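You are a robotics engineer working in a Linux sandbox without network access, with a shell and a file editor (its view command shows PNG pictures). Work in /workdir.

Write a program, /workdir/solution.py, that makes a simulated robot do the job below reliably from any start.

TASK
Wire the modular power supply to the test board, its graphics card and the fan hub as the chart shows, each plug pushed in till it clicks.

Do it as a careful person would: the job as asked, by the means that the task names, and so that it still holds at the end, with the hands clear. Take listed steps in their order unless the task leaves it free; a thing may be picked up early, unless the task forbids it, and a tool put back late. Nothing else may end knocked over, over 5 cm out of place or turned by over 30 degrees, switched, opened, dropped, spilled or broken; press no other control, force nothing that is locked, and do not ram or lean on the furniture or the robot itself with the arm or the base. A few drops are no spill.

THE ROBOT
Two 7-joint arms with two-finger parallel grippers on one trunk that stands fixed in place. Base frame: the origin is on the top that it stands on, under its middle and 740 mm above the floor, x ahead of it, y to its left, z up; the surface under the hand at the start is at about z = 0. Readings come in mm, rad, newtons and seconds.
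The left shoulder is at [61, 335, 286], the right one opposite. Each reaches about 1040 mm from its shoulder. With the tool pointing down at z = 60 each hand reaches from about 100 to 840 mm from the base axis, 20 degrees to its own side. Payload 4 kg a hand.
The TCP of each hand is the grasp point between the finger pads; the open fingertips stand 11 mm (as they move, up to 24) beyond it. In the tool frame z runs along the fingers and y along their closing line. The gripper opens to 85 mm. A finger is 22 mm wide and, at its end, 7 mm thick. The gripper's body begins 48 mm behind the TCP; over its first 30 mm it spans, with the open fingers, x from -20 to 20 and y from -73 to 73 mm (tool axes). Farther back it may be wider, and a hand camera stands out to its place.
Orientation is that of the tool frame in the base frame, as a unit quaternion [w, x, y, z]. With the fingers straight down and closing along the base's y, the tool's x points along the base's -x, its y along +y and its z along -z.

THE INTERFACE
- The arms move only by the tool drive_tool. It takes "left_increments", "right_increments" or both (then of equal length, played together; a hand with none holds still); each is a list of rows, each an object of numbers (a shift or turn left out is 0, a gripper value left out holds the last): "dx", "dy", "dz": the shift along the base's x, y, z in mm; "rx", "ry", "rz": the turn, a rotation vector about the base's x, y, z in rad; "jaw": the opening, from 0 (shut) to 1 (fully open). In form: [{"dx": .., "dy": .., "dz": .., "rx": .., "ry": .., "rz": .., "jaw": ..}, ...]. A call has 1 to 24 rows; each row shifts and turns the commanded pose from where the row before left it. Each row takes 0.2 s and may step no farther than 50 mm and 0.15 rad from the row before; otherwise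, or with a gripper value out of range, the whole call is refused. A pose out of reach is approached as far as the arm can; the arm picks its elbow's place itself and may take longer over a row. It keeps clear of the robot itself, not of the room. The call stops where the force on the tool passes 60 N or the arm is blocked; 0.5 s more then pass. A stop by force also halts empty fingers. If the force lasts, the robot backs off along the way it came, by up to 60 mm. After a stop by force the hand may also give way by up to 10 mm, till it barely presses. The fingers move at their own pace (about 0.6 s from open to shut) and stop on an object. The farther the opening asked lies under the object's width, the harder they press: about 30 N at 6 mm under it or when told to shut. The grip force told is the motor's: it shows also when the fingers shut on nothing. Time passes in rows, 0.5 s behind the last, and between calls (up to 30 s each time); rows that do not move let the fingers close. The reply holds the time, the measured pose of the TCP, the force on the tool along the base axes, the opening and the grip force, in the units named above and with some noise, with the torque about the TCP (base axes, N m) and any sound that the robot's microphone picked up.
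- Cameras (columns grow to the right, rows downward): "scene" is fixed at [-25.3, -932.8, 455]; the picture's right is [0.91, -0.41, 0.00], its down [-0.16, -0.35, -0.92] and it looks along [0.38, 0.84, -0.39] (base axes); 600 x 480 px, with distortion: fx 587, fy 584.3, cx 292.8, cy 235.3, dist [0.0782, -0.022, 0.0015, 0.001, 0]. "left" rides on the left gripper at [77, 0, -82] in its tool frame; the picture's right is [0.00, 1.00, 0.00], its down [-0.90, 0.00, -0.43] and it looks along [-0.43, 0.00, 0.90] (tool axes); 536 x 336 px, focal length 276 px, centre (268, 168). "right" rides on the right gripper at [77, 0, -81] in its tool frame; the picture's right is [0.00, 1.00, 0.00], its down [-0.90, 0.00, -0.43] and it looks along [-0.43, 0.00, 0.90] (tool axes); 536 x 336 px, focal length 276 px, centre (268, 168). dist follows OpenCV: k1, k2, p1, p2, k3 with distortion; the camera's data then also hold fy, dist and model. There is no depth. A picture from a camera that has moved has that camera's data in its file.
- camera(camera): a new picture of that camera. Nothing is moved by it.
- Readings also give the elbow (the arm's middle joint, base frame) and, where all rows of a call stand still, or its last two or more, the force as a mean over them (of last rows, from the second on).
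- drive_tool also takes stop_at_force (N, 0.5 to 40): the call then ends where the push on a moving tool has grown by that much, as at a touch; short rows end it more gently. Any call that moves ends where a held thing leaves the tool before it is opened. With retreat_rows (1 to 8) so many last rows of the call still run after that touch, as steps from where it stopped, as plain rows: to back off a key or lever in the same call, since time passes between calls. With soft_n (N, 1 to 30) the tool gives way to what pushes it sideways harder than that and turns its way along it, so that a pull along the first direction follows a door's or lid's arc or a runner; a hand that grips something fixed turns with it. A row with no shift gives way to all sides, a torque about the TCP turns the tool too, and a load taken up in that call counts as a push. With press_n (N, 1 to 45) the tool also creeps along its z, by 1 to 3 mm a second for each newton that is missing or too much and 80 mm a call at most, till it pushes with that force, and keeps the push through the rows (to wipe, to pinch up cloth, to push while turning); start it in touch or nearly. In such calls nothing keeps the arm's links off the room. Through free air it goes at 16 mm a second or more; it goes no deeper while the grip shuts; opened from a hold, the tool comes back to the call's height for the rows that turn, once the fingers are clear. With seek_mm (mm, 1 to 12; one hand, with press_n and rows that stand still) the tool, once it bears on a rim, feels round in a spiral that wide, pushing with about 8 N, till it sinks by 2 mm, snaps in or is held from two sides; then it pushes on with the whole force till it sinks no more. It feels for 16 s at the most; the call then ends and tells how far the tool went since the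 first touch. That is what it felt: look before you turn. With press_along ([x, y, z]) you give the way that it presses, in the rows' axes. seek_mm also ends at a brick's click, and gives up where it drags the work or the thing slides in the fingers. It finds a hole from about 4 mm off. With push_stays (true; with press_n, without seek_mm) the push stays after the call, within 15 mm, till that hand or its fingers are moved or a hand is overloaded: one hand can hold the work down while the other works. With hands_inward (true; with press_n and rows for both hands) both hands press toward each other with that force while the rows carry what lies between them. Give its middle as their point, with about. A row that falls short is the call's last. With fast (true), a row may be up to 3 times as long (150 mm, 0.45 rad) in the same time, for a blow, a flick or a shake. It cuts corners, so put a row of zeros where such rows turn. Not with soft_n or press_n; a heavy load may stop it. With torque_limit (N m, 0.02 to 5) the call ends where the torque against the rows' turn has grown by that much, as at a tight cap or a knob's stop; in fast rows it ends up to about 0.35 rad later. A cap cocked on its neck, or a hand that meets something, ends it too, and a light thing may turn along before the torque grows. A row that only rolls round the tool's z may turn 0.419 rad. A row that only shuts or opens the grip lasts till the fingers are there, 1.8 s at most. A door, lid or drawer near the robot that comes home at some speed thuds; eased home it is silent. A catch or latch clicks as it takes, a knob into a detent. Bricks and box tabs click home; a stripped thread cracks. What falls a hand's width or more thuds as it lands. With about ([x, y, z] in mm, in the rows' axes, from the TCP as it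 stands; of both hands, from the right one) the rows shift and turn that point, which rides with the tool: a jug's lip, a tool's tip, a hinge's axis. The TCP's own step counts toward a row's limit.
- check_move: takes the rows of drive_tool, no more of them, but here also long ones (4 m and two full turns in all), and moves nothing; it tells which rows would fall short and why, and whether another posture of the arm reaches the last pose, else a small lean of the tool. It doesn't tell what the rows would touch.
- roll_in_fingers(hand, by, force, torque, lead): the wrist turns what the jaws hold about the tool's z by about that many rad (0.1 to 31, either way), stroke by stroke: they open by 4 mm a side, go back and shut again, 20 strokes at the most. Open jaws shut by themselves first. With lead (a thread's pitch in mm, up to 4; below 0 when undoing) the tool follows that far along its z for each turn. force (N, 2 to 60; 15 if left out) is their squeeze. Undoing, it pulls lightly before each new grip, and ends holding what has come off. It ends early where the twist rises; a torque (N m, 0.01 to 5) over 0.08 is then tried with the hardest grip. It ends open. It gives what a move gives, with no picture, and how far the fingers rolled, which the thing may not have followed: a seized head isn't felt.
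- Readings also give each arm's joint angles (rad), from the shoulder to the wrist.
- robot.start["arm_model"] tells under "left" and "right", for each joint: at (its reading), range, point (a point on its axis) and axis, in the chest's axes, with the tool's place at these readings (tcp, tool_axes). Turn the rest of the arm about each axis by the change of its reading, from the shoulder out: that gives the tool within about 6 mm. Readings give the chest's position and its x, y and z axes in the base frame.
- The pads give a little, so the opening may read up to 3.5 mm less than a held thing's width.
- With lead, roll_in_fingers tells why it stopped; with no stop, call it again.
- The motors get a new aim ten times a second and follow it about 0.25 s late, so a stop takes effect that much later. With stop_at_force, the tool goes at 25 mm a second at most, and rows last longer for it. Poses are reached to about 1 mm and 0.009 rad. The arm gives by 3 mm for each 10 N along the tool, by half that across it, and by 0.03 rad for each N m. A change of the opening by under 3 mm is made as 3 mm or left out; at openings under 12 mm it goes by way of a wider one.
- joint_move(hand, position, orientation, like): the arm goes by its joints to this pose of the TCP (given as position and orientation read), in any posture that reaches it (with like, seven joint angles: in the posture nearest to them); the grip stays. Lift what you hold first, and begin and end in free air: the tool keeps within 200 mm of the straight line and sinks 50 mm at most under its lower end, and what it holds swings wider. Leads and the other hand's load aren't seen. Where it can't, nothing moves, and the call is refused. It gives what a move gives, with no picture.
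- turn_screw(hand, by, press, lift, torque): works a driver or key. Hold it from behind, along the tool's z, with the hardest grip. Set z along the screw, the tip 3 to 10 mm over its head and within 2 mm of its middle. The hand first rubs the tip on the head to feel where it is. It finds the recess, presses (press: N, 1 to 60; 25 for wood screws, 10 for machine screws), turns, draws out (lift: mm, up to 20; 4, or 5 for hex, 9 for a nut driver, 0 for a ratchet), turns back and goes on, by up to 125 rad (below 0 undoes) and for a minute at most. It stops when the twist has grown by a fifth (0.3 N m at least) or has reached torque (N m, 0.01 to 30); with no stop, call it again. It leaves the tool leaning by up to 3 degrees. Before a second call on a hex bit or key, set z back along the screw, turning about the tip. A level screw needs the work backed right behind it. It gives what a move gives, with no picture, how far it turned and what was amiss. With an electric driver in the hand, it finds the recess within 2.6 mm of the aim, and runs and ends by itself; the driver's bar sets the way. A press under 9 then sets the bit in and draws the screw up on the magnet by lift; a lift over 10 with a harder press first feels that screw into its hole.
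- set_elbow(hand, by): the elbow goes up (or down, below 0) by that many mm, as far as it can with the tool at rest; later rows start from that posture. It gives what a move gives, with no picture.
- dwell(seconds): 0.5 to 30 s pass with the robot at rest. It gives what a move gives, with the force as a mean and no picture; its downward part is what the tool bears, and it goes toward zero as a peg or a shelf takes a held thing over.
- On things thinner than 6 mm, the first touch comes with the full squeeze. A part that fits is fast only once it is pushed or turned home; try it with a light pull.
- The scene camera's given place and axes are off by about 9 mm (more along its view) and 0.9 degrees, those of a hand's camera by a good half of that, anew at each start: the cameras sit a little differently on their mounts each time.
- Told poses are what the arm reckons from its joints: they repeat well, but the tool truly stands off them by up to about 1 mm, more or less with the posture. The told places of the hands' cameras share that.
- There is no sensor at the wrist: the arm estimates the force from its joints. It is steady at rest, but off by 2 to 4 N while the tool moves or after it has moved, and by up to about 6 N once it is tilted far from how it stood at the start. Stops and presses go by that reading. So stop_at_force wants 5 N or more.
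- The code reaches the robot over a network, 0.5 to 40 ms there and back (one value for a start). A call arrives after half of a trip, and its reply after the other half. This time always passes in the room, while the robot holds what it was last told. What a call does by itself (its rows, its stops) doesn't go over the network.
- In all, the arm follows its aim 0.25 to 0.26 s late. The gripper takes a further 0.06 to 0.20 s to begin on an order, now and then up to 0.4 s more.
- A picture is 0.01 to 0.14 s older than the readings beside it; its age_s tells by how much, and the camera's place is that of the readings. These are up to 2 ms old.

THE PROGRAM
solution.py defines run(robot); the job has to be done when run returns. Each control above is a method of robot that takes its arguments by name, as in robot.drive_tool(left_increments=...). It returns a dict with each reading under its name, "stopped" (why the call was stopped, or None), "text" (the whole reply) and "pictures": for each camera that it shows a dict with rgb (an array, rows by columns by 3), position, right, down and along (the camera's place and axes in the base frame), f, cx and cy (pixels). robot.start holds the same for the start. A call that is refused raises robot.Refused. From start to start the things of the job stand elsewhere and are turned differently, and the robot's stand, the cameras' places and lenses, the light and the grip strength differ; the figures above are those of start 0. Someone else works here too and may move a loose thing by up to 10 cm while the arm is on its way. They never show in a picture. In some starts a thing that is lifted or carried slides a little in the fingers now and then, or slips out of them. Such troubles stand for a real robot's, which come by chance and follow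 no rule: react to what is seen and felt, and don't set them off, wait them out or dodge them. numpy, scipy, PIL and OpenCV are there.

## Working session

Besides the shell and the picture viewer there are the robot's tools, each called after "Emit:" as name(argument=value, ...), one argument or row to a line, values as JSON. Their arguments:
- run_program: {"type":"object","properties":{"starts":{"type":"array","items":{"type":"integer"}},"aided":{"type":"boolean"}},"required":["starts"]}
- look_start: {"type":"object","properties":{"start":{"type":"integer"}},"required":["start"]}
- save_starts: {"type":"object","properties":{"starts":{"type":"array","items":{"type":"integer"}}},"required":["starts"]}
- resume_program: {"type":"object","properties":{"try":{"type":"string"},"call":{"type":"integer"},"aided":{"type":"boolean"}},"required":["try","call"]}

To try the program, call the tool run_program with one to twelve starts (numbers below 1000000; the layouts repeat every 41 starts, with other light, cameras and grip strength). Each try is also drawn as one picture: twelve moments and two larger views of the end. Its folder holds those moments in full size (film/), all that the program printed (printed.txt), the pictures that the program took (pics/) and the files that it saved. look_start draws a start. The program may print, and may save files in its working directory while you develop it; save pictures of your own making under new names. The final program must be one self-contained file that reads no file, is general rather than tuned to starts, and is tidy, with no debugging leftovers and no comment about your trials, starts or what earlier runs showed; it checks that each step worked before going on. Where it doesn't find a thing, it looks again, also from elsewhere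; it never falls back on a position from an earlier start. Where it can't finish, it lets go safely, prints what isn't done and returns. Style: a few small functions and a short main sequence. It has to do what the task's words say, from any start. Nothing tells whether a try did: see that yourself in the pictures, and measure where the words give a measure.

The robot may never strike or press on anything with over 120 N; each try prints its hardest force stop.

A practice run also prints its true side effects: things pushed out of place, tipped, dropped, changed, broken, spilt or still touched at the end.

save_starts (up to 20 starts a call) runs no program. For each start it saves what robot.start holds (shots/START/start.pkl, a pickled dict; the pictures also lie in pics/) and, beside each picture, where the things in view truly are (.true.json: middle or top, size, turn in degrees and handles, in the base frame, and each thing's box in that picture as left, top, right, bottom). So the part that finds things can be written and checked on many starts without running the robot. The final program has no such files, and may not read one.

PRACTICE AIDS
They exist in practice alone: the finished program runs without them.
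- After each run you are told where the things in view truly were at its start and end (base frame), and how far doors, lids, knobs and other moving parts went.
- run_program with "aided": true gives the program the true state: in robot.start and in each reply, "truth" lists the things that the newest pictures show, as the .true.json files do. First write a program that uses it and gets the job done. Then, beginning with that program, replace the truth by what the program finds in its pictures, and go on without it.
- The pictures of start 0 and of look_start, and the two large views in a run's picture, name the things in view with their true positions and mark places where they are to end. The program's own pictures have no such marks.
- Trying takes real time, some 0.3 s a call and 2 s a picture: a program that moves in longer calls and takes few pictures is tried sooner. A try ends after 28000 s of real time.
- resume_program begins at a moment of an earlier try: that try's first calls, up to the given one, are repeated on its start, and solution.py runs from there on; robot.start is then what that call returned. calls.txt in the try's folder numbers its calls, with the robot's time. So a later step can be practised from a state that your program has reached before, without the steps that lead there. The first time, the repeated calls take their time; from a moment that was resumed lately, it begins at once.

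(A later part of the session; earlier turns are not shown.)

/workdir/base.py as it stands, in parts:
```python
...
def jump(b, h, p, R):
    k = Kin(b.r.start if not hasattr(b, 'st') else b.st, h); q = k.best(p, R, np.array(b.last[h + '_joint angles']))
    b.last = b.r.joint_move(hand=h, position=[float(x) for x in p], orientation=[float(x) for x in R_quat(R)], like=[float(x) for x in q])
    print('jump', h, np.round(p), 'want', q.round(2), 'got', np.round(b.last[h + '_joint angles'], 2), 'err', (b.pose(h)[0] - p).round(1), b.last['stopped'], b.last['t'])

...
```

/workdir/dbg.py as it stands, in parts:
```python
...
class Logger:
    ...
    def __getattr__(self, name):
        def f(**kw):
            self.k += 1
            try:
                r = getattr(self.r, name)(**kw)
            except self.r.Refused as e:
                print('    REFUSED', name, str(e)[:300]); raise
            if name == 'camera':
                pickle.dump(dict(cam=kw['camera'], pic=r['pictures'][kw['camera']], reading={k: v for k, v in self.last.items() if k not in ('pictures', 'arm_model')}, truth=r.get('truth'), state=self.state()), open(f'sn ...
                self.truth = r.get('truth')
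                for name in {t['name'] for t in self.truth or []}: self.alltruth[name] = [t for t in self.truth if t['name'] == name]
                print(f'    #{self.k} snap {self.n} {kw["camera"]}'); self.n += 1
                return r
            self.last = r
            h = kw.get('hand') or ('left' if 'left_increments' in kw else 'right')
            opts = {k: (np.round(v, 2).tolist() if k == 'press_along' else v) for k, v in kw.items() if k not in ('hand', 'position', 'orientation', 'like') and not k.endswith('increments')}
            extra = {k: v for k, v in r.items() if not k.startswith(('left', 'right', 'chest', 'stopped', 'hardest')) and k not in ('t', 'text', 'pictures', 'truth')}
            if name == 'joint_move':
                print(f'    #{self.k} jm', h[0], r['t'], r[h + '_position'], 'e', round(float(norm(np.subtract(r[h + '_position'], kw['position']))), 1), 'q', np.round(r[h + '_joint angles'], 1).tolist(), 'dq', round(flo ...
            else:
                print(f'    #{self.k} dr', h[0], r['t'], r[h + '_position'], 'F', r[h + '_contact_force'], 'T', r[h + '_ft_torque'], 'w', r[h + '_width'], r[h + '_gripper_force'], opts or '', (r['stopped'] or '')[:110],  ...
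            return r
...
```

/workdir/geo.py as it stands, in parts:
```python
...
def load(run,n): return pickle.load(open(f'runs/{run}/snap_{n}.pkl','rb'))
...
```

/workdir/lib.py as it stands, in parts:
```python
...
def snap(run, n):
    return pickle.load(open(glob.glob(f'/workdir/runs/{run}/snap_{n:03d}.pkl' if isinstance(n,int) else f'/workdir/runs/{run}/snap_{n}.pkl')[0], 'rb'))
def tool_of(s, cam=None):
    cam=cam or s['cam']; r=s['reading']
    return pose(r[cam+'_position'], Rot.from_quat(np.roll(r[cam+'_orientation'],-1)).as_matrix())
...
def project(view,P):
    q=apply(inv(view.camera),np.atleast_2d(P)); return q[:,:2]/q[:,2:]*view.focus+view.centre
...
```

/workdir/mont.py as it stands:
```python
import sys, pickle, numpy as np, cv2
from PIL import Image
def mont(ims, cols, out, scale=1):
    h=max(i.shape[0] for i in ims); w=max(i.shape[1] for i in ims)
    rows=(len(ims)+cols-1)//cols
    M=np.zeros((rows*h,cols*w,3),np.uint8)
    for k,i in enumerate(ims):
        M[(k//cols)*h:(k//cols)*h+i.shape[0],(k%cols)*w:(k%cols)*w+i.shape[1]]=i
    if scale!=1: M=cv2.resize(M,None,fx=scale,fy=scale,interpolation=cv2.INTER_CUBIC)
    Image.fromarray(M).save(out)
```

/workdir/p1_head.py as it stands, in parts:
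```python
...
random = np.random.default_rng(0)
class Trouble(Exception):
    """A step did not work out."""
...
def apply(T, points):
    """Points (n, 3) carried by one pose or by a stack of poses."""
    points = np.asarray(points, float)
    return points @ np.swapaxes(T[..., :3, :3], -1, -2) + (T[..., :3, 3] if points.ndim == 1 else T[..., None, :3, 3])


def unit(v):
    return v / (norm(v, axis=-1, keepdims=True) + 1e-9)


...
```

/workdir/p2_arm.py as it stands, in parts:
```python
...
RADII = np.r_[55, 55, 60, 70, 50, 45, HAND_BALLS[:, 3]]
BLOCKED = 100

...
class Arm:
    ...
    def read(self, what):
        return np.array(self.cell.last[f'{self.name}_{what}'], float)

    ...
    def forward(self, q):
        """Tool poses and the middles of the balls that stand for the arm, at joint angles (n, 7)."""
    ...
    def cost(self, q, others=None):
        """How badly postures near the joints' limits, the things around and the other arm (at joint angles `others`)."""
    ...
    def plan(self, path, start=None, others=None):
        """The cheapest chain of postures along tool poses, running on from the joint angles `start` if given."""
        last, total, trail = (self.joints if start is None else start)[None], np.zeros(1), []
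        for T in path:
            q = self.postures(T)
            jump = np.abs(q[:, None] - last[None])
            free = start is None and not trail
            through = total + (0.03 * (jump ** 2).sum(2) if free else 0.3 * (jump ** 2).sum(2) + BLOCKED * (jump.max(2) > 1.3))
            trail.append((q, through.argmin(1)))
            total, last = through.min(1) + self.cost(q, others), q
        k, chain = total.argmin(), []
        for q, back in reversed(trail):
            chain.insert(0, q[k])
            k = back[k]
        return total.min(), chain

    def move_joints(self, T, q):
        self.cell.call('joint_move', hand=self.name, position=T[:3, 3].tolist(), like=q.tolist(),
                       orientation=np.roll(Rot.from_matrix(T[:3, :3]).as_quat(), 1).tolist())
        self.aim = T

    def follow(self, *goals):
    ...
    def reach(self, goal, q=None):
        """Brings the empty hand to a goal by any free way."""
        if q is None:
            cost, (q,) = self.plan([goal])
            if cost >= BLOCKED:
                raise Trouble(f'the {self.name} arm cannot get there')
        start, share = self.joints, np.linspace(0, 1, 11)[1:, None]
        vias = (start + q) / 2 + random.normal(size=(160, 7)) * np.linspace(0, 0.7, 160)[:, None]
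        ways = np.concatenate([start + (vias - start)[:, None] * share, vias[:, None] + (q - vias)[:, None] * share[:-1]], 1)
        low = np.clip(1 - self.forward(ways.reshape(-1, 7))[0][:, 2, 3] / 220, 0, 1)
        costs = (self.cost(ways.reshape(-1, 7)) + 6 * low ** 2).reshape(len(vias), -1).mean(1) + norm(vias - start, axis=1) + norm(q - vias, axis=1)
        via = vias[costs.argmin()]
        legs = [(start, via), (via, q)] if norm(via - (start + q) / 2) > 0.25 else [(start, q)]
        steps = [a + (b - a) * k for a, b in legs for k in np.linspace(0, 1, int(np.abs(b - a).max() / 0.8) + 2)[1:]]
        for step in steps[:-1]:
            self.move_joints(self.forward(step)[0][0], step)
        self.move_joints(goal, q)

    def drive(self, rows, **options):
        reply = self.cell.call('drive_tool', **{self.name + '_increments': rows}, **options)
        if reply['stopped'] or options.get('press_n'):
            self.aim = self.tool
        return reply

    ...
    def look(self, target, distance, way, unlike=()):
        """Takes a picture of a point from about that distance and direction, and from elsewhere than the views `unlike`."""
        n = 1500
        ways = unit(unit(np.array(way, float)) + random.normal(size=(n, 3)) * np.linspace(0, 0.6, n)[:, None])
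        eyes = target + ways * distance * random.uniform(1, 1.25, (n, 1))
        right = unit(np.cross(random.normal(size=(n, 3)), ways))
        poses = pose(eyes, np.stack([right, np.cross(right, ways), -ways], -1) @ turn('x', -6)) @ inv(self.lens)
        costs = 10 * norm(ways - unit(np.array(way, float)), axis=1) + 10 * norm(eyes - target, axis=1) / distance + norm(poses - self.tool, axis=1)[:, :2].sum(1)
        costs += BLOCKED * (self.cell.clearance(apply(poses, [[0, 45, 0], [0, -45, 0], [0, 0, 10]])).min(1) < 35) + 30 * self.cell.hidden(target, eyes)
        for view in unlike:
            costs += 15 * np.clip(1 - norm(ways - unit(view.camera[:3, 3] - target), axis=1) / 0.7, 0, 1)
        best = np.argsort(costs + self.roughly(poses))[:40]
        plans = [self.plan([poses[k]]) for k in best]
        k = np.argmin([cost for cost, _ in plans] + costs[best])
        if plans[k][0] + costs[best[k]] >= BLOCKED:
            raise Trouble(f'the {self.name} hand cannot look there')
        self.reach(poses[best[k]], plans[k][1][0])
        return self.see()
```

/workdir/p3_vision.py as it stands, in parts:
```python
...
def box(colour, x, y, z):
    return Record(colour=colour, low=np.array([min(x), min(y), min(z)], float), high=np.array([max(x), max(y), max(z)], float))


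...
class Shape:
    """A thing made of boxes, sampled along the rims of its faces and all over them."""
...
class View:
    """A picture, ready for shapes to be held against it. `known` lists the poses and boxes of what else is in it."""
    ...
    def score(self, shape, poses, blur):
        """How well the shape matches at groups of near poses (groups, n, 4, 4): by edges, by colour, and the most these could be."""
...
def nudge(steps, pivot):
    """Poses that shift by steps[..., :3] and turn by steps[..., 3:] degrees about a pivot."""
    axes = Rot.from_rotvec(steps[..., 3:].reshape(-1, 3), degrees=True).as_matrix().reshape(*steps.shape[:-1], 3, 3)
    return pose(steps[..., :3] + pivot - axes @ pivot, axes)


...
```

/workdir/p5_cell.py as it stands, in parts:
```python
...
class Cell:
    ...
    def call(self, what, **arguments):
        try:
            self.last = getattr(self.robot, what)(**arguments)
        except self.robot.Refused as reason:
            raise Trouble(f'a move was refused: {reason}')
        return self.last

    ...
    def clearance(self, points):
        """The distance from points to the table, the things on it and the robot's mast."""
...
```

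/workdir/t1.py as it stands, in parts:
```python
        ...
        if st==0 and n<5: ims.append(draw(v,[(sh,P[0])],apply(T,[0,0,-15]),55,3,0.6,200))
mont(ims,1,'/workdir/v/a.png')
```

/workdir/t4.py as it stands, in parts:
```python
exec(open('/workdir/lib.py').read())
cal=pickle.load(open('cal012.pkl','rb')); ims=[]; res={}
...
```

Emit:
run_program(
  starts=[3],
  aided=true,
)

```text
start 3: the program ran to its end; ended at 0 s after 0 calls; force stops 0; side effects: none; picture: runs/013_start3/film.png
truly, at the start (base frame, mm): twenty-four-pin power lead middle [353.0, -325.0, 6.0]; black twenty-four-pin plug middle [426.0, -252.0, 7.0], turned -70.0 degrees; black twenty-four-pin plug middle [456.0, -333.0, 7.0], turned -70.0 degrees; eight-pin power lead middle [250.0, 298.0, 4.0]; white eight-pin plug middle [363.0, 329.0, 7.0], turned -88.0 degrees; white eight-pin plug middle [365.0, 277.0, 7.0], turned -88.0 degrees; six-pin power lead middle [210.0, 410.0, 4.0]; red six-pin plug middle [312.0, 450.0, 7.0], turned -82.0 degrees; red six-pin plug middle [319.0, 400.0, 7.0], turned -82.0 degrees; four-pin power lead middle [190.0, -412.0, 3.0]; blue four-pin plug middle [265.0, -353.0, 7.0], turned -68.0 degrees; blue four-pin plug middle [285.0, -403.0, 7.0], turned -68.0 degrees; wiring chart middle [572.0, 221.0, 133.0], turned -88.0 degrees
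truly, at the end (base frame, mm): twenty-four-pin power lead middle [353.0, -325.0, 6.0]; black twenty-four-pin plug middle [426.0, -252.0, 7.0], turned -70.0 degrees; black twenty-four-pin plug middle [456.0, -333.0, 7.0], turned -70.0 degrees; eight-pin power lead middle [250.0, 298.0, 4.0]; white eight-pin plug middle [363.0, 329.0, 7.0], turned -88.0 degrees; white eight-pin plug middle [365.0, 277.0, 7.0], turned -88.0 degrees; six-pin power lead middle [210.0, 410.0, 4.0]; red six-pin plug middle [312.0, 450.0, 7.0], turned -82.0 degrees; red six-pin plug middle [319.0, 400.0, 7.0], turned -82.0 degrees; four-pin power lead middle [190.0, -412.0, 3.0]; blue four-pin plug middle [265.0, -353.0, 7.0], turned -68.0 degrees; blue four-pin plug middle [285.0, -403.0, 7.0], turned -68.0 degrees; wiring chart middle [572.0, 221.0, 133.0], turned -88.0 degrees
Traceback (most recent call last):
UnboundLocalError: cannot access local variable 'name' where it is not associated with a value
```

```bash
cd /workdir && sed -i "s/for name in {t\['name'\] for t in self.truth or \[\]}: self.alltruth\[name\] = \[t for t in self.truth if t\['name'\] == name\]/for nm in {t['name'] for t in self.truth or []}: self.alltruth[nm] = [t for t in self.truth if t['name'] == nm]/" dbg.py && ./mk.sh p1_head.py p2_arm.py p3_vision.py p4_things.py p5_cell.py e_close.py dbg.py; grep -c "for nm" solution.py
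```

```text
1
```

Emit:
run_program(
  starts=[3],
  aided=true,
)

```text
start 3: the program ran to its end; ended at 213 s after 121 calls; force stops 1, the hardest at 78 N; side effects: none; picture: runs/014_start3/film.png
truly, at the start (base frame, mm): twenty-four-pin power lead middle [353.0, -325.0, 6.0]; black twenty-four-pin plug middle [426.0, -252.0, 7.0], turned -70.0 degrees; black twenty-four-pin plug middle [456.0, -333.0, 7.0], turned -70.0 degrees; eight-pin power lead middle [250.0, 298.0, 4.0]; white eight-pin plug middle [363.0, 329.0, 7.0], turned -88.0 degrees; white eight-pin plug middle [365.0, 277.0, 7.0], turned -88.0 degrees; six-pin power lead middle [210.0, 410.0, 4.0]; red six-pin plug middle [312.0, 450.0, 7.0], turned -82.0 degrees; red six-pin plug middle [319.0, 400.0, 7.0], turned -82.0 degrees; four-pin power lead middle [190.0, -412.0, 3.0]; blue four-pin plug middle [265.0, -353.0, 7.0], turned -68.0 degrees; blue four-pin plug middle [285.0, -403.0, 7.0], turned -68.0 degrees; wiring chart middle [572.0, 221.0, 133.0], turned -88.0 degrees
truly, at the end (base frame, mm): twenty-four-pin power lead middle [353.0, -325.0, 6.0]; black twenty-four-pin plug middle [426.0, -252.0, 7.0], turned -70.0 degrees; black twenty-four-pin plug middle [456.0, -333.0, 7.0], turned -70.0 degrees; eight-pin power lead middle [250.0, 298.0, 4.0]; white eight-pin plug middle [363.0, 329.0, 7.0], turned -88.0 degrees; six-pin power lead middle [210.0, 410.0, 4.0]; red six-pin plug middle [312.0, 450.0, 7.0], turned -82.0 degrees; red six-pin plug middle [319.0, 400.0, 7.0], turned -82.0 degrees; four-pin power lead middle [190.0, -412.0, 3.0]; blue four-pin plug middle [265.0, -353.0, 7.0], turned -68.0 degrees; blue four-pin plug middle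 [285.0, -403.0, 7.0], turned -68.0 degrees
bench [464.2 -93.8   0.    0.    0.    1. ] (0.27662247, 0.45489964)
chart [566.7 222.7   0.    0.    0.    2.1] [([572.0, 221.0, 133.0], 2.0)]
```

```bash
cd /workdir && grep -n -B6 -A3 -i "force\|stop" runs/014_start3/log.txt | cut -c1-260 | head -30; grep -c jm runs/014_start3/log.txt; cat > ms.py <<'E'
import sys
exec(open('/workdir/lib.py').read())
run=sys.argv[1]; ns=eval(sys.argv[2]); cols=int(sys.argv[3]); sc=float(sys.argv[4]) if len(sys.argv)>4 else 1
ims=[]
for n in ns:
    im=(255*(snap(run,n)['pic']['rgb']/255.)**0.75).astype(np.uint8); im=cv2.resize(im,None,fx=sc,fy=sc,interpolation=cv2.INTER_AREA)
    cv2.putText(im,str(n),(3,14),0,.5,(255,255,0),1); ims.append(im)
mont(ims,cols,'/workdir/v/a.png')
E
python3 ms.py 014_start3 "range(35)" 6 0.5
```

```text
64-    #52 snap 16 right
65- TAG b24 16
66-    #53 jm r 89.9 [662.4, -75.3, 436.0] e 1.6 q [0.6, 0.3, 0.4, 1.6, 2.5, -0.5, 0.8] dq 0.01 F [-4.3, 2.0, -0.3] w 85.5  
67-    #54 jm r 92.4 [623.6, -475.2, 791.1] e 1.0 q [0.4, -0.1, 0.6, 1.5, 2.3, 0.0, 1.3] dq 0.08 F [-2.9, 0.1, 2.1] w 85.1  
68-    #55 jm r 95.5 [186.0, -849.7, 855.8] e 1.3 q [0.2, -0.5, 0.8, 1.6, 2.0, 0.6, 1.8] dq 0.06 F [-0.7, -0.9, -0.3] w 85.1  
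69-    #56 jm r 98.4 [568.7, -548.0, 795.0] e 1.2 q [0.4, 0.1, 0.4, 1.3, 1.5, 1.0, 2.0] dq 0.05 F [-1.3, -1.9, 1.0] w 85.1  
70:    #57 jm r 100.2 [670.0, -344.7, 602.0] e 261.4 q [0.4, 0.3, -0.0, 1.2, 1.2, 1.2, 2.1] dq 0.31 F [-10.9, 1.7, -1.3] w 84.7 stopped (right hand): the force on the tool passed its limit at 78 N (the readings are from after the stop); the commanded pose is n
71:    #58 jm r 103.8 [402.2, 68.1, 113.0] e 1.0 q [0.6, 1.2, -0.7, 0.8, 0.5, 1.8, 2.3] dq 0.02 F [1.4, -0.7, -1.9] w 85.1  {'stops so far': '1, the hardest at 78 N'}
72-    #59 snap 17 right
73- TAG b24 17
74:    #60 jm r 106.3 [458.7, 26.7, 237.7] e 0.6 q [0.3, 0.8, -0.5, 1.0, -0.0, 1.5, 2.2] dq 0.02 F [-0.5, 0.4, -2.0] w 85.1  {'stops so far': '1, the hardest at 78 N'}
75:    #61 jm r 108.5 [313.7, 28.2, 162.4] e 0.4 q [0.4, 0.7, -0.3, 1.6, -0.5, 1.2, 2.6] dq 0.05 F [1.3, 1.9, -1.5] w 85.1  {'stops so far': '1, the hardest at 78 N'}
76-    #62 snap 18 right
77- TAG gpu 18
78:    #63 jm r 111.6 [421.2, 107.7, 110.6] e 0.8 q [0.6, 0.7, -0.1, 1.8, -0.8, 0.5, 2.5] dq 0.07 F [0.2, 1.4, 0.0] w 85.1  {'stops so far': '1, the hardest at 78 N'}
79-    #64 snap 19 right
80- TAG b8 19
81:    #65 jm r 114.4 [429.0, -81.5, 211.8] e 0.7 q [0.1, 0.5, -0.3, 1.7, -0.4, 1.0, 2.6] dq 0.04 F [1.0, 1.5, -0.8] w 85.1  {'stops so far': '1, the hardest at 78 N'}
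82:    #66 jm r 116.7 [347.3, -318.7, 304.4] e 0.7 q [-0.4, 0.3, -0.5, 1.7, -0.0, 1.6, 2.8] dq 0.01 F [1.6, 1.3, -0.8] w 85.1  {'stops so far': '1, the hardest at 78 N'}
83-    #67 snap 20 right
84:    #68 jm l 119.8 [532.1, 283.4, 319.6] e 0.4 q [0.4, 0.1, 0.1, 1.9, 0.4, 0.8, 2.1] dq 0.01 F [0.9, -1.9, -1.1] w 85.1  {'stops so far': '1, the hardest at 78 N'}
85:    #69 jm l 122.7 [590.8, 257.7, 424.6] e 0.4 q [0.4, -0.1, 0.2, 2.1, 0.9, 0.0, 1.8] dq 0.17 F [2.1, -1.2, -2.1] w 85.1  {'stops so far': '1, the hardest at 78 N'}
86:    #70 jm l 125.7 [575.4, 291.7, 238.1] e 0.4 q [0.2, 0.2, 0.3, 2.2, 1.7, -0.3, 1.3] dq 0.04 F [0.9, -0.9, -1.5] w 85.1  {'stops so far': '1, the hardest at 78 N'}
87:    #71 jm l 128.2 [384.8, 345.7, 67.1] e 0.5 q [0.1, 0.5, 0.5, 2.2, 2.3, -0.7, 1.0] dq 0.02 F [2.4, 0.9, -1.7] w 85.1  {'stops so far': '1, the hardest at 78 N'}
88-    #72 snap 21 left
89- TAG white 21
90:    #73 jm l 130.6 [469.9, 426.9, 203.1] e 0.5 q [0.3, 0.2, 0.7, 2.1, 2.5, -0.6, 0.6] dq 0.04 F [2.1, -0.2, -1.6] w 85.1  {'stops so far': '1, the hardest at 78 N'}
91:    #74 jm l 132.5 [494.3, 518.7, 363.6] e 0.8 q [0.2, -0.1, 0.8, 2.0, 2.6, -0.5, 0.2] dq 0.07 F [1.5, 0.9, -3.8] w 85.1  {'stops so far': '1, the hardest at 78 N'}
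92:    #75 jm l 134.5 [488.4, 402.8, 195.8] e 0.5 q [0.4, 0.4, 0.8, 2.0, 2.7, -0.8, -0.3] dq 0.03 F [1.4, 0.9, -1.8] w 85.1  {'stops so far': '1, the hardest at 78 N'}
93:    #76 jm l 136.5 [392.0, 341.3, 65.8] e 0.3 q [0.6, 0.8, 0.8, 1.9, 2.7, -1.1, -0.7] dq 0.04 F [1.7, 1.3, -3.0] w 85.1  {'stops so far': '1, the hardest at 78 N'}
86
```

View /workdir/v/a.png

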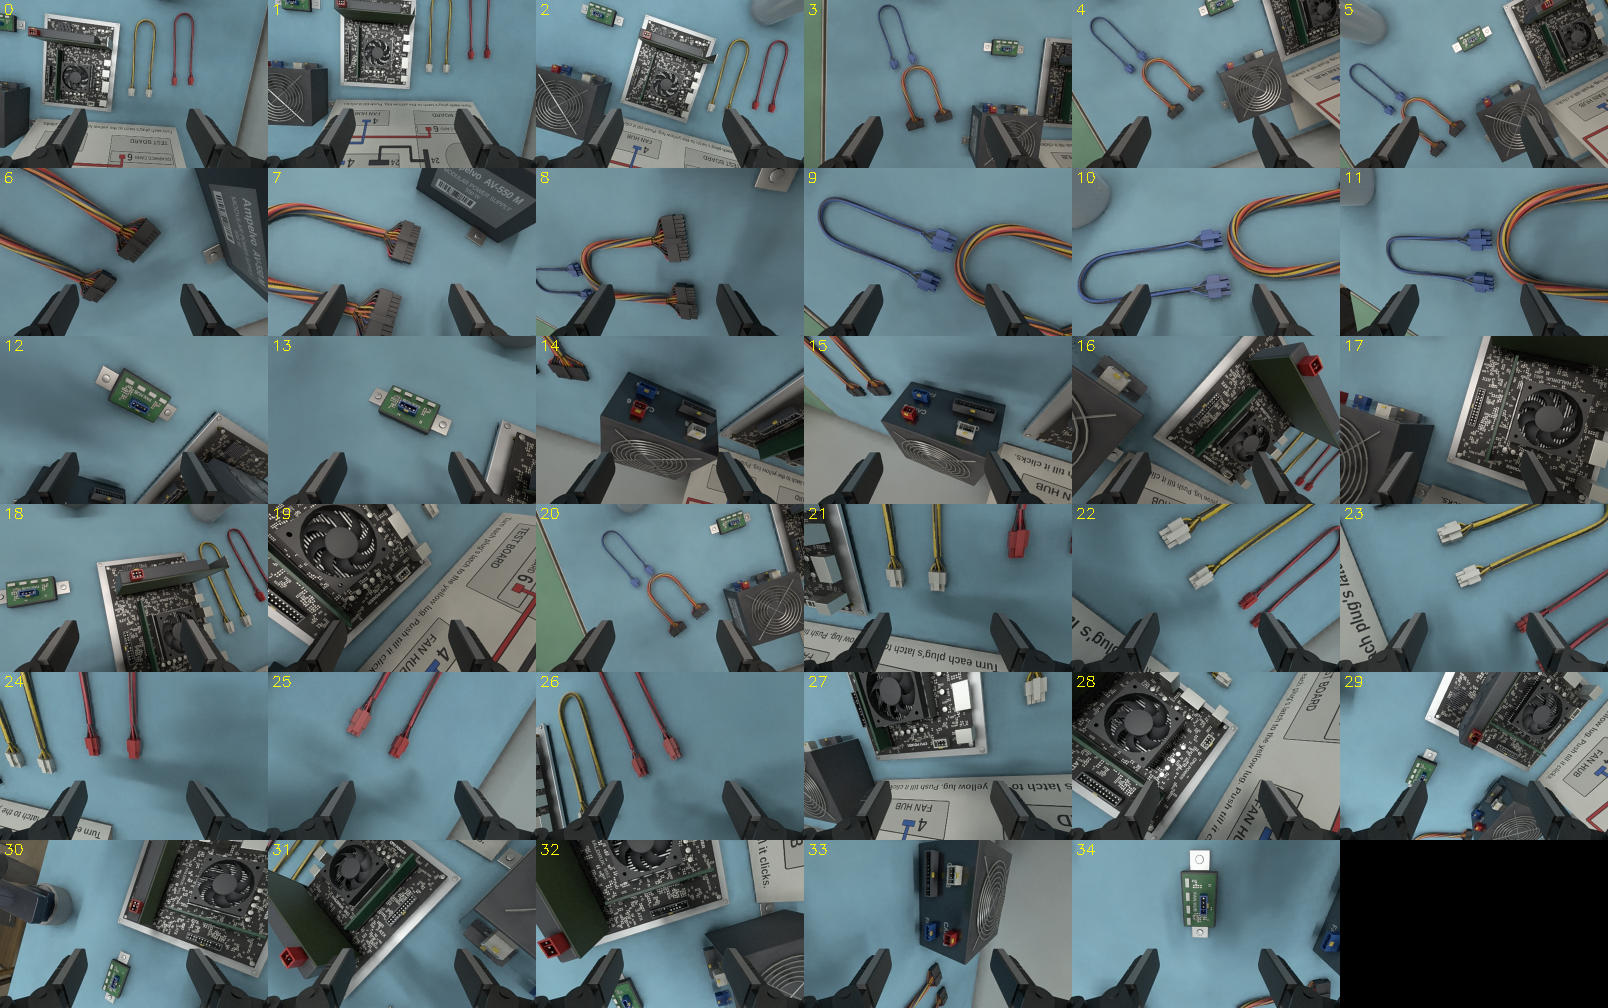

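```bash
cd /workdir && python3 - <<'E'
s=open('p2_arm.py').read()
a=s.index("        start, share = self.joints"); b=s.index("    def drive(")
s=s[:a]+'''        way, share = np.linspace(self.joints, q, 4), np.linspace(0, 1, 14)[1:, None, None]
        for doubt in (0.1, 0.4, 0.3, 0.15, 0.8, 0.5, 0.3, 0.2, 0.8, 0.5, 0.3, 0.2):
            ways = way + random.normal(size=(50, 4, 7)) * np.linspace(0, doubt, 50)[:, None, None] * [[0], [1], [1], [0]]
            legs = np.diff(ways, axis=1)
            steps = (ways[:, None, :-1] + legs[:, None] * share).reshape(-1, 7)
            tips = self.cell.clearance(apply(self.forward(steps)[0], FINGERTIPS)).min(1)
            costs = (self.cost(steps) + 20 * np.clip(1 - tips / 110, 0, 2) ** 2 + BLOCKED * (tips < 12)).reshape(len(ways), -1)
            best = np.argmin(costs.mean(1) + costs.max(1) / 4 + 2 * norm(legs, axis=2).sum(1))
            way = ways[best]
            if costs[best].max() < (BLOCKED if doubt < 0.25 and doubt > 0.1 else 14):
                break
        else:
            raise Trouble(f'no free way for the {self.name} arm')
        straight = np.abs(way - np.linspace(way[0], q, 4)).max() < 0.1
        for a, b in itertools.pairwise(way[[0, 3]] if straight else way):
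            for step in np.linspace(a, b, int(np.abs(b - a).max() / 0.7) + 2)[1:]:
                self.move_joints(goal if np.allclose(step, q) else self.forward(step)[0][0], step)

'''+s[b:]
s=s.replace("BLOCKED = 100","FINGERTIPS = np.array([[0, 46, 8], [0, -46, 8], [0, 0, 20]], float)\nBLOCKED = 100")
s=s.replace("apply(poses, [[0, 45, 0], [0, -45, 0], [0, 0, 10]])).min(1) < 35","apply(poses, FINGERTIPS)).min(1) < 35")
s=s.replace("0.03 * (jump ** 2).sum(2) if free else 0.3 * (jump ** 2).sum(2) + BLOCKED * (jump.max(2) > 1.3))","0.3 * (jump ** 2).sum(2) + (0 if free else BLOCKED * (jump.max(2) > 1.3)))")
s=s.replace('''        self.cell.call('joint_move', hand=self.name, position=T[:3, 3].tolist(), like=q.tolist(),
                       orientation=np.roll(Rot.from_matrix(T[:3, :3]).as_quat(), 1).tolist())
        self.aim = T
''','''        reply = self.cell.call('joint_move', hand=self.name, position=T[:3, 3].tolist(), like=q.tolist(),
                               orientation=np.roll(Rot.from_matrix(T[:3, :3]).as_quat(), 1).tolist())
        self.aim = self.tool if reply['stopped'] else T
        if reply['stopped']:
            raise Trouble(reply['stopped'])
''')
open('p2_arm.py','w').write(s)
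E
./mk.sh p1_head.py p2_arm.py p3_vision.py p4_things.py p5_cell.py e_close.py dbg.py
```

```text
(no output)
```

Emit:
run_program(
  starts=[9,12,17,25,26],
  aided=true,
)

```text
start 9: the program ran to its end; ended at 181 s after 132 calls; force stops 0; side effects: none; picture: runs/015_start9/film.png
truly, at the start (base frame, mm): twenty-four-pin power lead middle [195.0, -414.0, 6.0]; black twenty-four-pin plug middle [259.0, -333.0, 7.0], turned -63.0 degrees; black twenty-four-pin plug middle [298.0, -410.0, 7.0], turned -63.0 degrees; eight-pin power lead middle [120.0, 172.0, 6.0]; white eight-pin plug middle [227.0, 219.0, 8.0], turned -79.0 degrees; six-pin power lead middle [252.0, 222.0, 4.0]; red six-pin plug middle [341.0, 285.0, 7.0], turned -67.0 degrees; red six-pin plug middle [361.0, 239.0, 7.0], turned -68.0 degrees; four-pin power lead middle [330.0, -517.0, 3.0]; blue four-pin plug middle [421.0, -487.0, 7.0], turned -88.0 degrees; blue four-pin plug middle [423.0, -541.0, 7.0], turned -88.0 degrees; wiring chart middle [517.0, 139.0, 133.0], turned -94.0 degrees
truly, at the end (base frame, mm): twenty-four-pin power lead middle [195.0, -414.0, 6.0]; black twenty-four-pin plug middle [259.0, -333.0, 7.0], turned -63.0 degrees; black twenty-four-pin plug middle [298.0, -410.0, 7.0], turned -63.0 degrees; eight-pin power lead middle [120.0, 172.0, 6.0]; six-pin power lead middle [252.0, 222.0, 4.0]; red six-pin plug middle [341.0, 285.0, 7.0], turned -67.0 degrees; red six-pin plug middle [361.0, 239.0, 7.0], turned -68.0 degrees; four-pin power lead middle [330.0, -517.0, 3.0]; blue four-pin plug middle [421.0, -487.0, 7.0], turned -88.0 degrees; blue four-pin plug middle [423.0, -541.0, 7.0], turned -88.0 degrees
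bench [ 412.4 -194.7    0.     0.     0.    -0.1] (0.28245312, 0.44733322)
chart [509.9 133.8   0.    0.    0.   -4.4] [([517.0, 139.0, 133.0], -4.0)]
psu no free way for the left arm

start 12: the program ran to its end; ended at 214 s after 144 calls; force stops 0; side effects: none; picture: runs/015_start12/film.png
truly, at the start (base frame, mm): twenty-four-pin power lead middle [209.0, -324.0, 8.0]; black twenty-four-pin plug middle [302.0, -273.0, 7.0], turned -89.0 degrees; black twenty-four-pin plug middle [304.0, -359.0, 7.0], turned -89.0 degrees; eight-pin power lead middle [218.0, 149.0, 4.0]; white eight-pin plug middle [333.0, 168.0, 7.0], turned -94.0 degrees; white eight-pin plug middle [330.0, 116.0, 7.0], turned -94.0 degrees; six-pin power lead middle [120.0, 231.0, 4.0]; red six-pin plug middle [228.0, 252.0, 7.0], turned -92.0 degrees; red six-pin plug middle [226.0, 202.0, 7.0], turned -92.0 degrees; four-pin power lead middle [359.0, -431.0, 3.0]; blue four-pin plug middle [455.0, -441.0, 7.0], turned -117.0 degrees; blue four-pin plug middle [431.0, -490.0, 7.0], turned -117.0 degrees; wiring chart middle [521.0, 175.0, 133.0], turned -87.0 degrees
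truly, at the end (base frame, mm): twenty-four-pin power lead middle [209.0, -324.0, 8.0]; black twenty-four-pin plug middle [302.0, -273.0, 7.0], turned -89.0 degrees; black twenty-four-pin plug middle [304.0, -359.0, 7.0], turned -89.0 degrees; eight-pin power lead middle [218.0, 149.0, 4.0]; white eight-pin plug middle [333.0, 168.0, 7.0], turned -94.0 degrees; white eight-pin plug middle [330.0, 116.0, 7.0], turned -94.0 degrees; six-pin power lead middle [120.0, 231.0, 4.0]; red six-pin plug middle [228.0, 252.0, 7.0], turned -92.0 degrees; red six-pin plug middle [226.0, 202.0, 7.0], turned -92.0 degrees; four-pin power lead middle [359.0, -431.0, 3.0]; blue four-pin plug middle [455.0, -441.0, 7.0], turned -117.0 degrees; blue four-pin plug middle [431.0, -490.0, 7.0], turned -117.0 degrees
bench [ 411.4 -241.4    0.     0.     0.     0.5] (0.3529876, 0.45805362)
chart [515.4 163.7   0.    0.    0.    2.5] [([521.0, 175.0, 133.0], 3.0)]

start 17: the program ran to its end; ended at 179 s after 132 calls; force stops 0; side effects: none; picture: runs/015_start17/film.png
truly, at the start (base frame, mm): twenty-four-pin power lead middle [307.0, -302.0, 6.0]; black twenty-four-pin plug middle [374.0, -223.0, 7.0], turned -65.0 degrees; black twenty-four-pin plug middle [411.0, -301.0, 7.0], turned -65.0 degrees; eight-pin power lead middle [239.0, 295.0, 6.0]; white eight-pin plug middle [357.0, 275.0, 7.0], turned -109.0 degrees; white eight-pin plug middle [333.0, 232.0, 7.0], turned -109.0 degrees; six-pin power lead middle [341.0, 289.0, 4.0]; red six-pin plug middle [451.0, 292.0, 7.0], turned -102.0 degrees; red six-pin plug middle [441.0, 243.0, 7.0], turned -102.0 degrees; four-pin power lead middle [324.0, -460.0, 3.0]; blue four-pin plug middle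 [419.0, -469.0, 7.0], turned -112.0 degrees; blue four-pin plug middle [399.0, -519.0, 7.0], turned -112.0 degrees; wiring chart middle [611.0, 227.0, 133.0], turned -93.0 degrees
truly, at the end (base frame, mm): twenty-four-pin power lead middle [307.0, -302.0, 6.0]; black twenty-four-pin plug middle [374.0, -223.0, 7.0], turned -65.0 degrees; black twenty-four-pin plug middle [411.0, -301.0, 7.0], turned -65.0 degrees; eight-pin power lead middle [239.0, 295.0, 6.0]; four-pin power lead middle [324.0, -460.0, 3.0]; blue four-pin plug middle [419.0, -469.0, 7.0], turned -112.0 degrees; blue four-pin plug middle [399.0, -519.0, 7.0], turned -112.0 degrees
bench [ 515.2 -146.1    0.     0.     0.     0.2] (0.25309393, 0.56600845)
chart [603.4 197.1   0.    0.    0.   -3. ] [([611.0, 227.0, 133.0], -3.0)]

start 25: the program ran to its end; ended at 175 s after 128 calls; force stops 0; side effects: none; picture: runs/015_start25/film.png
truly, at the start (base frame, mm): twenty-four-pin power lead middle [190.0, -407.0, 6.0]; black twenty-four-pin plug middle [252.0, -324.0, 7.0], turned -61.0 degrees; black twenty-four-pin plug middle [293.0, -400.0, 7.0], turned -61.0 degrees; eight-pin power lead middle [87.0, 176.0, 4.0]; white eight-pin plug middle [203.0, 162.0, 7.0], turned -110.0 degrees; six-pin power lead middle [201.0, 285.0, 4.0]; red six-pin plug middle [309.0, 303.0, 7.0], turned -93.0 degrees; red six-pin plug middle [306.0, 253.0, 7.0], turned -93.0 degrees; four-pin power lead middle [334.0, -470.0, 3.0]; blue four-pin plug middle [428.0, -497.0, 7.0], turned -127.0 degrees; blue four-pin plug middle [395.0, -540.0, 7.0], turned -127.0 degrees; wiring chart middle [456.0, 100.0, 133.0], turned -91.0 degrees
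truly, at the end (base frame, mm): twenty-four-pin power lead middle [190.0, -407.0, 6.0]; black twenty-four-pin plug middle [252.0, -324.0, 7.0], turned -61.0 degrees; black twenty-four-pin plug middle [293.0, -400.0, 7.0], turned -61.0 degrees; eight-pin power lead middle [87.0, 176.0, 4.0]; white eight-pin plug middle [203.0, 162.0, 7.0], turned -110.0 degrees; six-pin power lead middle [201.0, 285.0, 4.0]; four-pin power lead middle [334.0, -470.0, 3.0]; blue four-pin plug middle [428.0, -497.0, 7.0], turned -127.0 degrees; blue four-pin plug middle [395.0, -540.0, 7.0], turned -127.0 degrees; wiring chart middle [456.0, 100.0, 133.0], turned -91.0 degrees
bench [ 361.1 -244.2    0.     0.     0.     0.2] (0.30519497, 0.50421846)
chart [448.6  98.9   0.    0.    0.   -1.7] [([456.0, 100.0, 133.0], -1.0)]
hub a move was refused: it found no way there; nothing moved
red no free way for the left arm
hub a move was refused: it found no way there; nothing moved

start 26: the program ran to its end; ended at 0 s after 0 calls; force stops 0; side effects: none; picture: runs/015_start26/film.png
truly, at the start (base frame, mm): twenty-four-pin power lead middle [412.0, -258.0, 6.0]; black twenty-four-pin plug middle [499.0, -206.0, 7.0], turned -80.0 degrees; black twenty-four-pin plug middle [513.0, -290.0, 7.0], turned -80.0 degrees; eight-pin power lead middle [308.0, 341.0, 4.0]; white eight-pin plug middle [424.0, 353.0, 7.0], turned -97.0 degrees; white eight-pin plug middle [418.0, 301.0, 7.0], turned -97.0 degrees; six-pin power lead middle [324.0, 482.0, 4.0]; red six-pin plug middle [431.0, 504.0, 7.0], turned -91.0 degrees; red six-pin plug middle [430.0, 455.0, 7.0], turned -91.0 degrees; four-pin power lead middle [322.0, -324.0, 3.0]; blue four-pin plug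 middle [417.0, -317.0, 7.0], turned -102.0 degrees; blue four-pin plug middle [405.0, -370.0, 7.0], turned -102.0 degrees; wiring chart middle [600.0, 310.0, 133.0], turned -85.0 degrees
truly, at the end (base frame, mm): twenty-four-pin power lead middle [412.0, -258.0, 6.0]; black twenty-four-pin plug middle [499.0, -206.0, 7.0], turned -80.0 degrees; black twenty-four-pin plug middle [513.0, -290.0, 7.0], turned -80.0 degrees; eight-pin power lead middle [308.0, 341.0, 4.0]; white eight-pin plug middle [424.0, 353.0, 7.0], turned -97.0 degrees; white eight-pin plug middle [418.0, 301.0, 7.0], turned -97.0 degrees; six-pin power lead middle [324.0, 482.0, 4.0]; red six-pin plug middle [431.0, 504.0, 7.0], turned -91.0 degrees; red six-pin plug middle [430.0, 455.0, 7.0], turned -91.0 degrees; four-pin power lead middle [322.0, -324.0, 3.0]; blue four-pin plug middle [417.0, -317.0, 7.0], turned -102.0 degrees; blue four-pin plug middle [405.0, -370.0, 7.0], turned -102.0 degrees; wiring chart middle [600.0, 310.0, 133.0], turned -85.0 degrees
Traceback (most recent call last):
<run_path>.Trouble: no free way for the left arm
```

```bash
cd /workdir && grep -B3 -A2 "REFUSED\|no free" runs/015_start25/log.txt runs/015_start9/log.txt -h | cut -c1-170; python3 - <<'E'
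exec(open('/workdir/lib.py').read())
import collections
st=pickle.load(open('/workdir/shots/26/start.pkl','rb'))
print(st['left_position'], st['left_joint angles'])
for s in range(40):
    st=pickle.load(open(f'/workdir/shots/{s}/start.pkl','rb')); print(s,np.round(st['left_position']),np.round(st['right_position']),end='; ')
E
grep -h " jm " runs/015_*/log.txt | awk '{for(i=1;i<=NF;i++) if($i=="dq") print $(i+1)}' | sort -n | awk '{a[NR]=$1} END{print "\n",NR,a[int(NR/2)],a[int(NR*.9)],a[int(NR*.98)],a[NR]}'
```

```text
    #52 jm r 77.4 [171.4, -293.5, 60.0] e 0.7 q [-1.2, 1.1, -1.0, 2.4, -2.6, -0.8, -1.0] dq 0.04 F [-0.8, -1.5, 1.8] w 85.1  
    #53 snap 12 right
 TAG hub 12
    REFUSED joint_move it found no way there; nothing moved
hub a move was refused: it found no way there; nothing moved
    #55 jm r 79.9 [198.1, -309.5, 53.5] e 0.2 q [-1.7, 1.4, -0.9, 2.3, -2.7, -0.8, -0.8] dq 0.03 F [-3.0, -3.3, 0.0] w 85.1  
--
    #98 jm l 138.3 [337.6, 276.6, 70.6] e 0.5 q [0.3, 0.6, -0.3, 2.1, 0.5, 0.8, 2.3] dq 0.01 F [-0.9, 0.7, 1.0] w 85.1  
    #99 snap 24 left
 TAG red 24
red no free way for the left arm
    #100 jm l 140.8 [289.8, 248.1, 69.7] e 0.3 q [0.2, 0.6, -0.4, 2.1, 0.3, 0.9, 2.4] dq 0.01 F [-1.0, 0.4, -0.1] w 85.1  
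    #101 jm l 142.4 [310.3, 151.2, 126.9] e 0.1 q [0.0, 0.5, -0.7, 2.1, 0.3, 0.9, 2.6] dq 0.03 F [-1.5, 0.6, 0.6] w 85.1  
--
    #126 jm l 174.8 [247.6, -218.8, 126.8] e 0.4 q [1.6, 0.6, 0.2, 1.8, 0.8, 0.4, 0.9] dq 0.02 F [0.1, -0.1, 2.1] w 85.1  
    #127 snap 31 left
 TAG psu 31
    REFUSED joint_move it found no way there; nothing moved
hub a move was refused: it found no way there; nothing moved
--
    #127 jm l 175.0 [258.0, -57.2, 108.3] e 0.4 q [1.5, 0.5, 0.3, 2.1, 0.3, 0.4, -1.7] dq 0.01 F [1.8, -2.4, 1.2] w 85.3  
    #128 snap 32 left
 TAG b24 32
psu no free way for the left arm
    #129 jm l 177.8 [296.8, -99.8, 131.2] e 0.5 q [1.5, 0.5, 0.3, 1.9, 0.4, 0.5, -2.0] dq 0.01 F [1.3, 0.6, 2.0] w 85.3  
    #130 jm l 179.4 [141.7, -160.4, 97.6] e 0.7 q [1.5, 0.6, 0.0, 1.9, 0.5, 0.5, -2.2] dq 0.03 F [-0.3, -1.7, 0.5] w 85.3  
[409.1, 358.1, 363.6] [2.021, -0.719, 1.215, 1.609, 0.682, 1.772, 2.391]
0 [536.  92. 295.] [ 438. -323.  315.]; 1 [429. 166. 332.] [ 466. -281.  342.]; 2 [445. 114. 324.] [ 411. -206.  378.]; 3 [419. 190. 319.] [ 351. -136.  390.]; 4 [362. 103. 381.] [ 413. -202.  288.]; 5 [457.  50. 369.] [ 457. -403.  324.]; 6 [403. 222. 365.] [ 355. -124.  377.]; 7 [446. 112. 286.] [ 414. -200.  386.]; 8 [365.  92. 346.] [ 344. -153.  394.]; 9 [451.  90. 297.] [ 358. -289.  336.]; 10 [438. 138. 292.] [ 479. -255.  315.]; 11 [340. 160. 387.] [ 424. -177.  344.]; 12 [455. -64. 364.] [ 411. -524.  368.]; 13 [432. 158. 331.] [ 468. -277.  310.]; 14 [417. 193. 378.] [ 487. -241.  324.]; 15 [446. 111. 324.] [ 478. -258.  310.]; 16 [365.  93. 371.] [ 394. -238.  367.]; 17 [434. 150. 336.] [ 345. -152.  389.]; 18 [428. 170. 319.] [ 427. -171.  312.]; 19 [456.  55. 366.] [ 395. -236.  394.]; 20 [437. 142. 349.] [ 426. -174.  373.]; 21 [543. -20. 291.] [ 490. -508.  290.];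 22 [428. 167. 295.] [ 404. -220.  384.]; 23 [434. 152. 299.] [ 428. -167.  368.]; 24 [365.  93. 349.] [ 426. -174.  324.]; 25 [456. -56. 386.] [ 394. -475.  325.]; 26 [409. 358. 364.] [371. -58. 322.]; 27 [360. 111. 394.] [ 392. -241.  384.]; 28 [446. 113. 317.] [ 415. -198.  373.]; 29 [444. 119. 307.] [ 423. -181.  372.]; 30 [358. 118. 368.] [ 395. -235.  374.]; 31 [458. 292. 357.] [367. -83. 326.]; 32 [362. 104. 358.] [ 488. -238.  317.]; 33 [369.  74. 346.] [ 354. -293.  393.]; 34 [471. 271. 291.] [ 437. -142.  324.]; 35 [437. 144. 345.] [ 471. -272.  336.]; 36 [382. 256. 342.] [369. -73. 337.]; 37 [445. 116. 296.] [ 406. -217.  366.]; 38 [541.  44. 313.] [ 459. -292.  319.]; 39 [416. 196. 306.] [ 348. -143.  383.]; 
 398 0.03 0.07 0.12 0.21
```

```bash
cd /workdir && cat >> lib.py <<'E'
def snaps(run):
    return [pickle.load(open(f,'rb')) for f in sorted(glob.glob(f'/workdir/runs/{run}/snap_[0-9]*.pkl'))]
def tags(run):
    d={}
    for l in open(f'/workdir/runs/{run}/log.txt'):
        if l.startswith(' TAG'): d.setdefault(l.split()[1],[]).append(int(l.split()[2]))
    return d
RUNS=['014_start3','015_start9','015_start12','015_start17','015_start25']
E
cat > cal2.py <<'E'
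exec(open('/workdir/lib.py').read())
sift=cv2.SIFT_create(3000,contrastThreshold=0.015,enable_precise_upscale=True)
out={}
for run in RUNS:
    A=snaps(run); lens=A[-1]['state']['lens']
    for cam in ('left','right'):
        S=[s for s in A if s['cam']==cam]
        F=[]
        for s in S:
            g=cv2.cvtColor(s['pic']['rgb'],cv2.COLOR_RGB2GRAY); m=np.zeros_like(g);m[:195]=255;m[:,190:345]=255
            k,d=sift.detectAndCompute(g,m); F.append((np.array([x.pt for x in k]),d))
        pairs=[]
        for i in range(len(S)):
            for j in range(i):
                if F[i][1] is None or F[j][1] is None or len(F[j][1])<3: continue
                for a,b in cv2.BFMatcher().knnMatch(F[i][1],F[j][1],k=2):
                    if a.distance<0.75*b.distance: pairs.append((i,j,*F[i][0][a.queryIdx],*F[j][0][a.trainIdx]))
        M=np.array(pairs);I=M[:,0].astype(int);J=M[:,1].astype(int)
        Ts=np.array([tool_of(s) for s in S]); f0=S[0]['pic']['f']
        def res(x,sel=slice(None),full=False):
            C=Ts@lens[cam]@nudge(x[:6],np.zeros(3)); f=f0*(1+x[6]/100); c=np.array([268,168])+x[7:9]
            def rays(ix,uv): return unit(np.einsum('nij,nj->ni',C[ix,:3,:3],np.c_[(uv-c)/f,np.ones(len(uv))]))
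            a=rays(I[sel],M[sel,2:4]);b=rays(J[sel],M[sel,4:6]);t=C[J[sel],:3,3]-C[I[sel],:3,3]
            n=np.cross(a,b);nn=norm(n,axis=1); gap=(t*n).sum(1)/nn; da=(np.cross(t,b)*n).sum(1)/nn**2
            if full: return gap,C[I[sel],:3,3]+a*da[:,None],nn
            return gap
        gap,X,nn=res(np.zeros(9),full=True)
        sel=(abs(gap)<6)&(X[:,2]>-10)&(X[:,2]<200)&(nn>0.2)
        key=I[sel]*100+J[sel]; cnt=np.array([(key==k).sum() for k in key]); w=1/np.sqrt(np.maximum(cnt/25,1))
        for n in (6,7):
            x=np.zeros(n)
            for fs in (2,.7,0.3):
                x=least_squares(lambda x:res(np.r_[x,np.zeros(9-n)],sel)*w,x,loss='cauchy',f_scale=fs).x
            L=lens[cam]@nudge(x[:6],np.zeros(3))
            if n==6:
                out[run,cam]=L
                print(run,cam,f0,sel.sum(),x,'gap',np.median(abs(gap[sel])).round(2),np.median(abs(res(np.r_[x,0,0,0],sel))).round(2),'at tip',apply(L@inv(lens[cam]),[0,0,10])-[0,0,10],end=' ')
            else: print('f%',x[6].round(2),x[2].round(1))
pickle.dump(out,open('sift.pkl','wb'))
E
time python3 cal2.py
```

```text
014_start3 left 276.3 633 [-0.66 -0.97 -2.76 -0.05  0.21  0.04] gap 0.95 0.41 at tip [ 1.99 -0.27 -2.14] f% 0.75 -4.6
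014_start3 right 276.3 625 [ 0.13 -1.07 -2.39  0.2   0.22  0.14] gap 0.88 0.44 at tip [ 2.29  0.48 -1.42] f% 0.86 -4.4
015_start9 left 276.3 887 [ 0.07 -1.22 -2.68 -0.09 -0.18 -0.14] gap 0.75 0.3 at tip [ 2.1  -0.25 -2.  ] f% 0.14 -3.0
015_start9 right 276.3 872 [-0.21 -1.44 -2.88 -0.01  0.43 -0.03] gap 1.38 0.51 at tip [ 2.49  0.76 -1.95] f% -0.68 -1.4
015_start12 left 276.3 791 [-0.23 -1.44 -2.31 -0.04  0.05 -0.01] gap 0.72 0.32 at tip [ 2.24 -0.13 -1.52] f% 0.13 -2.6
015_start12 right 276.3 941 [ 0.55 -1.95 -2.33 -0.49 -0.31  0.07] gap 1.13 0.53 at tip [ 2.   -0.1  -1.91] f% 0.23 -2.8
015_start17 left 276.3 708 [ 0.67 -1.56 -2.52 -0.01 -0.37  0.  ] gap 1.09 0.45 at tip [ 2.48 -0.11 -1.6 ] f% -0.33 -1.7
015_start17 right 276.3 727 [ 0.36 -1.6  -0.45  0.29 -0.1   0.07] gap 1.14 0.46 at tip [2.15 0.09 0.69] f% 0.01 -0.5
015_start25 left 276.3 611 [ 1.17  0.57 -0.59  0.22 -0.31  0.03] gap 0.65 0.58 at tip [ 0.06  0.57 -0.5 ] f% 0.15 -0.9
015_start25 right 276.3 519 [-0.41 -0.87  0.48 -0.47  0.17 -0.11] gap 0.8 0.5 at tip [-0.19  0.01  0.16] f% -0.17 0.9
real	0m9.954s
user	0m14.473s
sys	0m0.842s
```

```bash
cd /workdir && cat > t5.py <<'E'
exec(open('/workdir/lib.py').read())
from scipy.optimize import minimize
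SL=pickle.load(open('sift.pkl','rb')); V=[]; ims=[]
for (run,cam),L in SL.items():
    S=[s for s in snaps(run) if s['cam']==cam]
    for s in S[:9:3]: V.append((View(s['pic'],L,(0,0)),s['reading'][cam+'_width']))
    # rectify onto the face x=11
    s=S[4]; Y,Z=np.meshgrid(np.arange(-56,-34,.05),np.arange(16,-32,-.05))
    for sg in (1,):
        uv=project(V[-1][0],np.c_[np.full(Y.size,11),sg*Y.ravel(),Z.ravel()]).reshape(*Y.shape,2).astype('f')
        im=cv2.remap(s['pic']['rgb'],uv[...,0],uv[...,1],cv2.INTER_CUBIC); im=(255*(im/255.)**.55).astype(np.uint8)
        for y in (-50,-42.6): im[::8,int((y+56)*20)]=(255,0,0)
        for z in (11,-26.5): im[int((16-z)*20),::8]=(255,0,0)
        ims.append(cv2.resize(im,None,fx=.36,fy=.36,interpolation=cv2.INTER_AREA))
mont(ims,10,'v/a.png')
def shape(p): return Shape([box('any',(-p[0],p[1]),(s*p[2],s*p[3]),(p[4],p[5])) for s in (1,-1)],1.)
def f(p): 
    sh=shape(p); sc=sum(v.score(sh,np.eye(4)[None,None],0.2) for v,w in V).ravel(); return -sc[0]/len(V)
p0=np.array([11,11,42.6,49.9,-26.5,11.]); print(f(p0),[w for v,w in V][::3])
for k in range(6):
    print(k,[round(-f(p0+np.eye(6)[k]*d)) for d in np.arange(-2,2.1,.5)])
o=minimize(f,p0,method='Nelder-Mead',options=dict(initial_simplex=np.vstack([p0,p0+np.eye(6)]),maxfev=300)); print(o.x,o.fun)
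E
time python3 t5.py
```

```text
-106.97079 [85.1, 85.1, 85.3, 85.3, 85.2, 85.2, 85.0, 85.0, 85.1, 85.1]
0 [80, 89, 100, 108, 107, 98, 86, 77, 72]
1 [89, 103, 118, 118, 107, 97, 98, 116, 136]
2 [20, 20, 28, 68, 107, 84, 89, 109, 61]
3 [94, 103, 122, 126, 107, 96, 95, 97, 103]
4 [88, 90, 85, 93, 107, 104, 88, 77, 72]
5 [96, 99, 103, 106, 107, 104, 99, 95, 91]
[ 11.03  10.82  42.76  49.37 -26.12  11.21] -133.33888244628906
real	0m8.326s
user	0m9.271s
sys	0m0.275s
```

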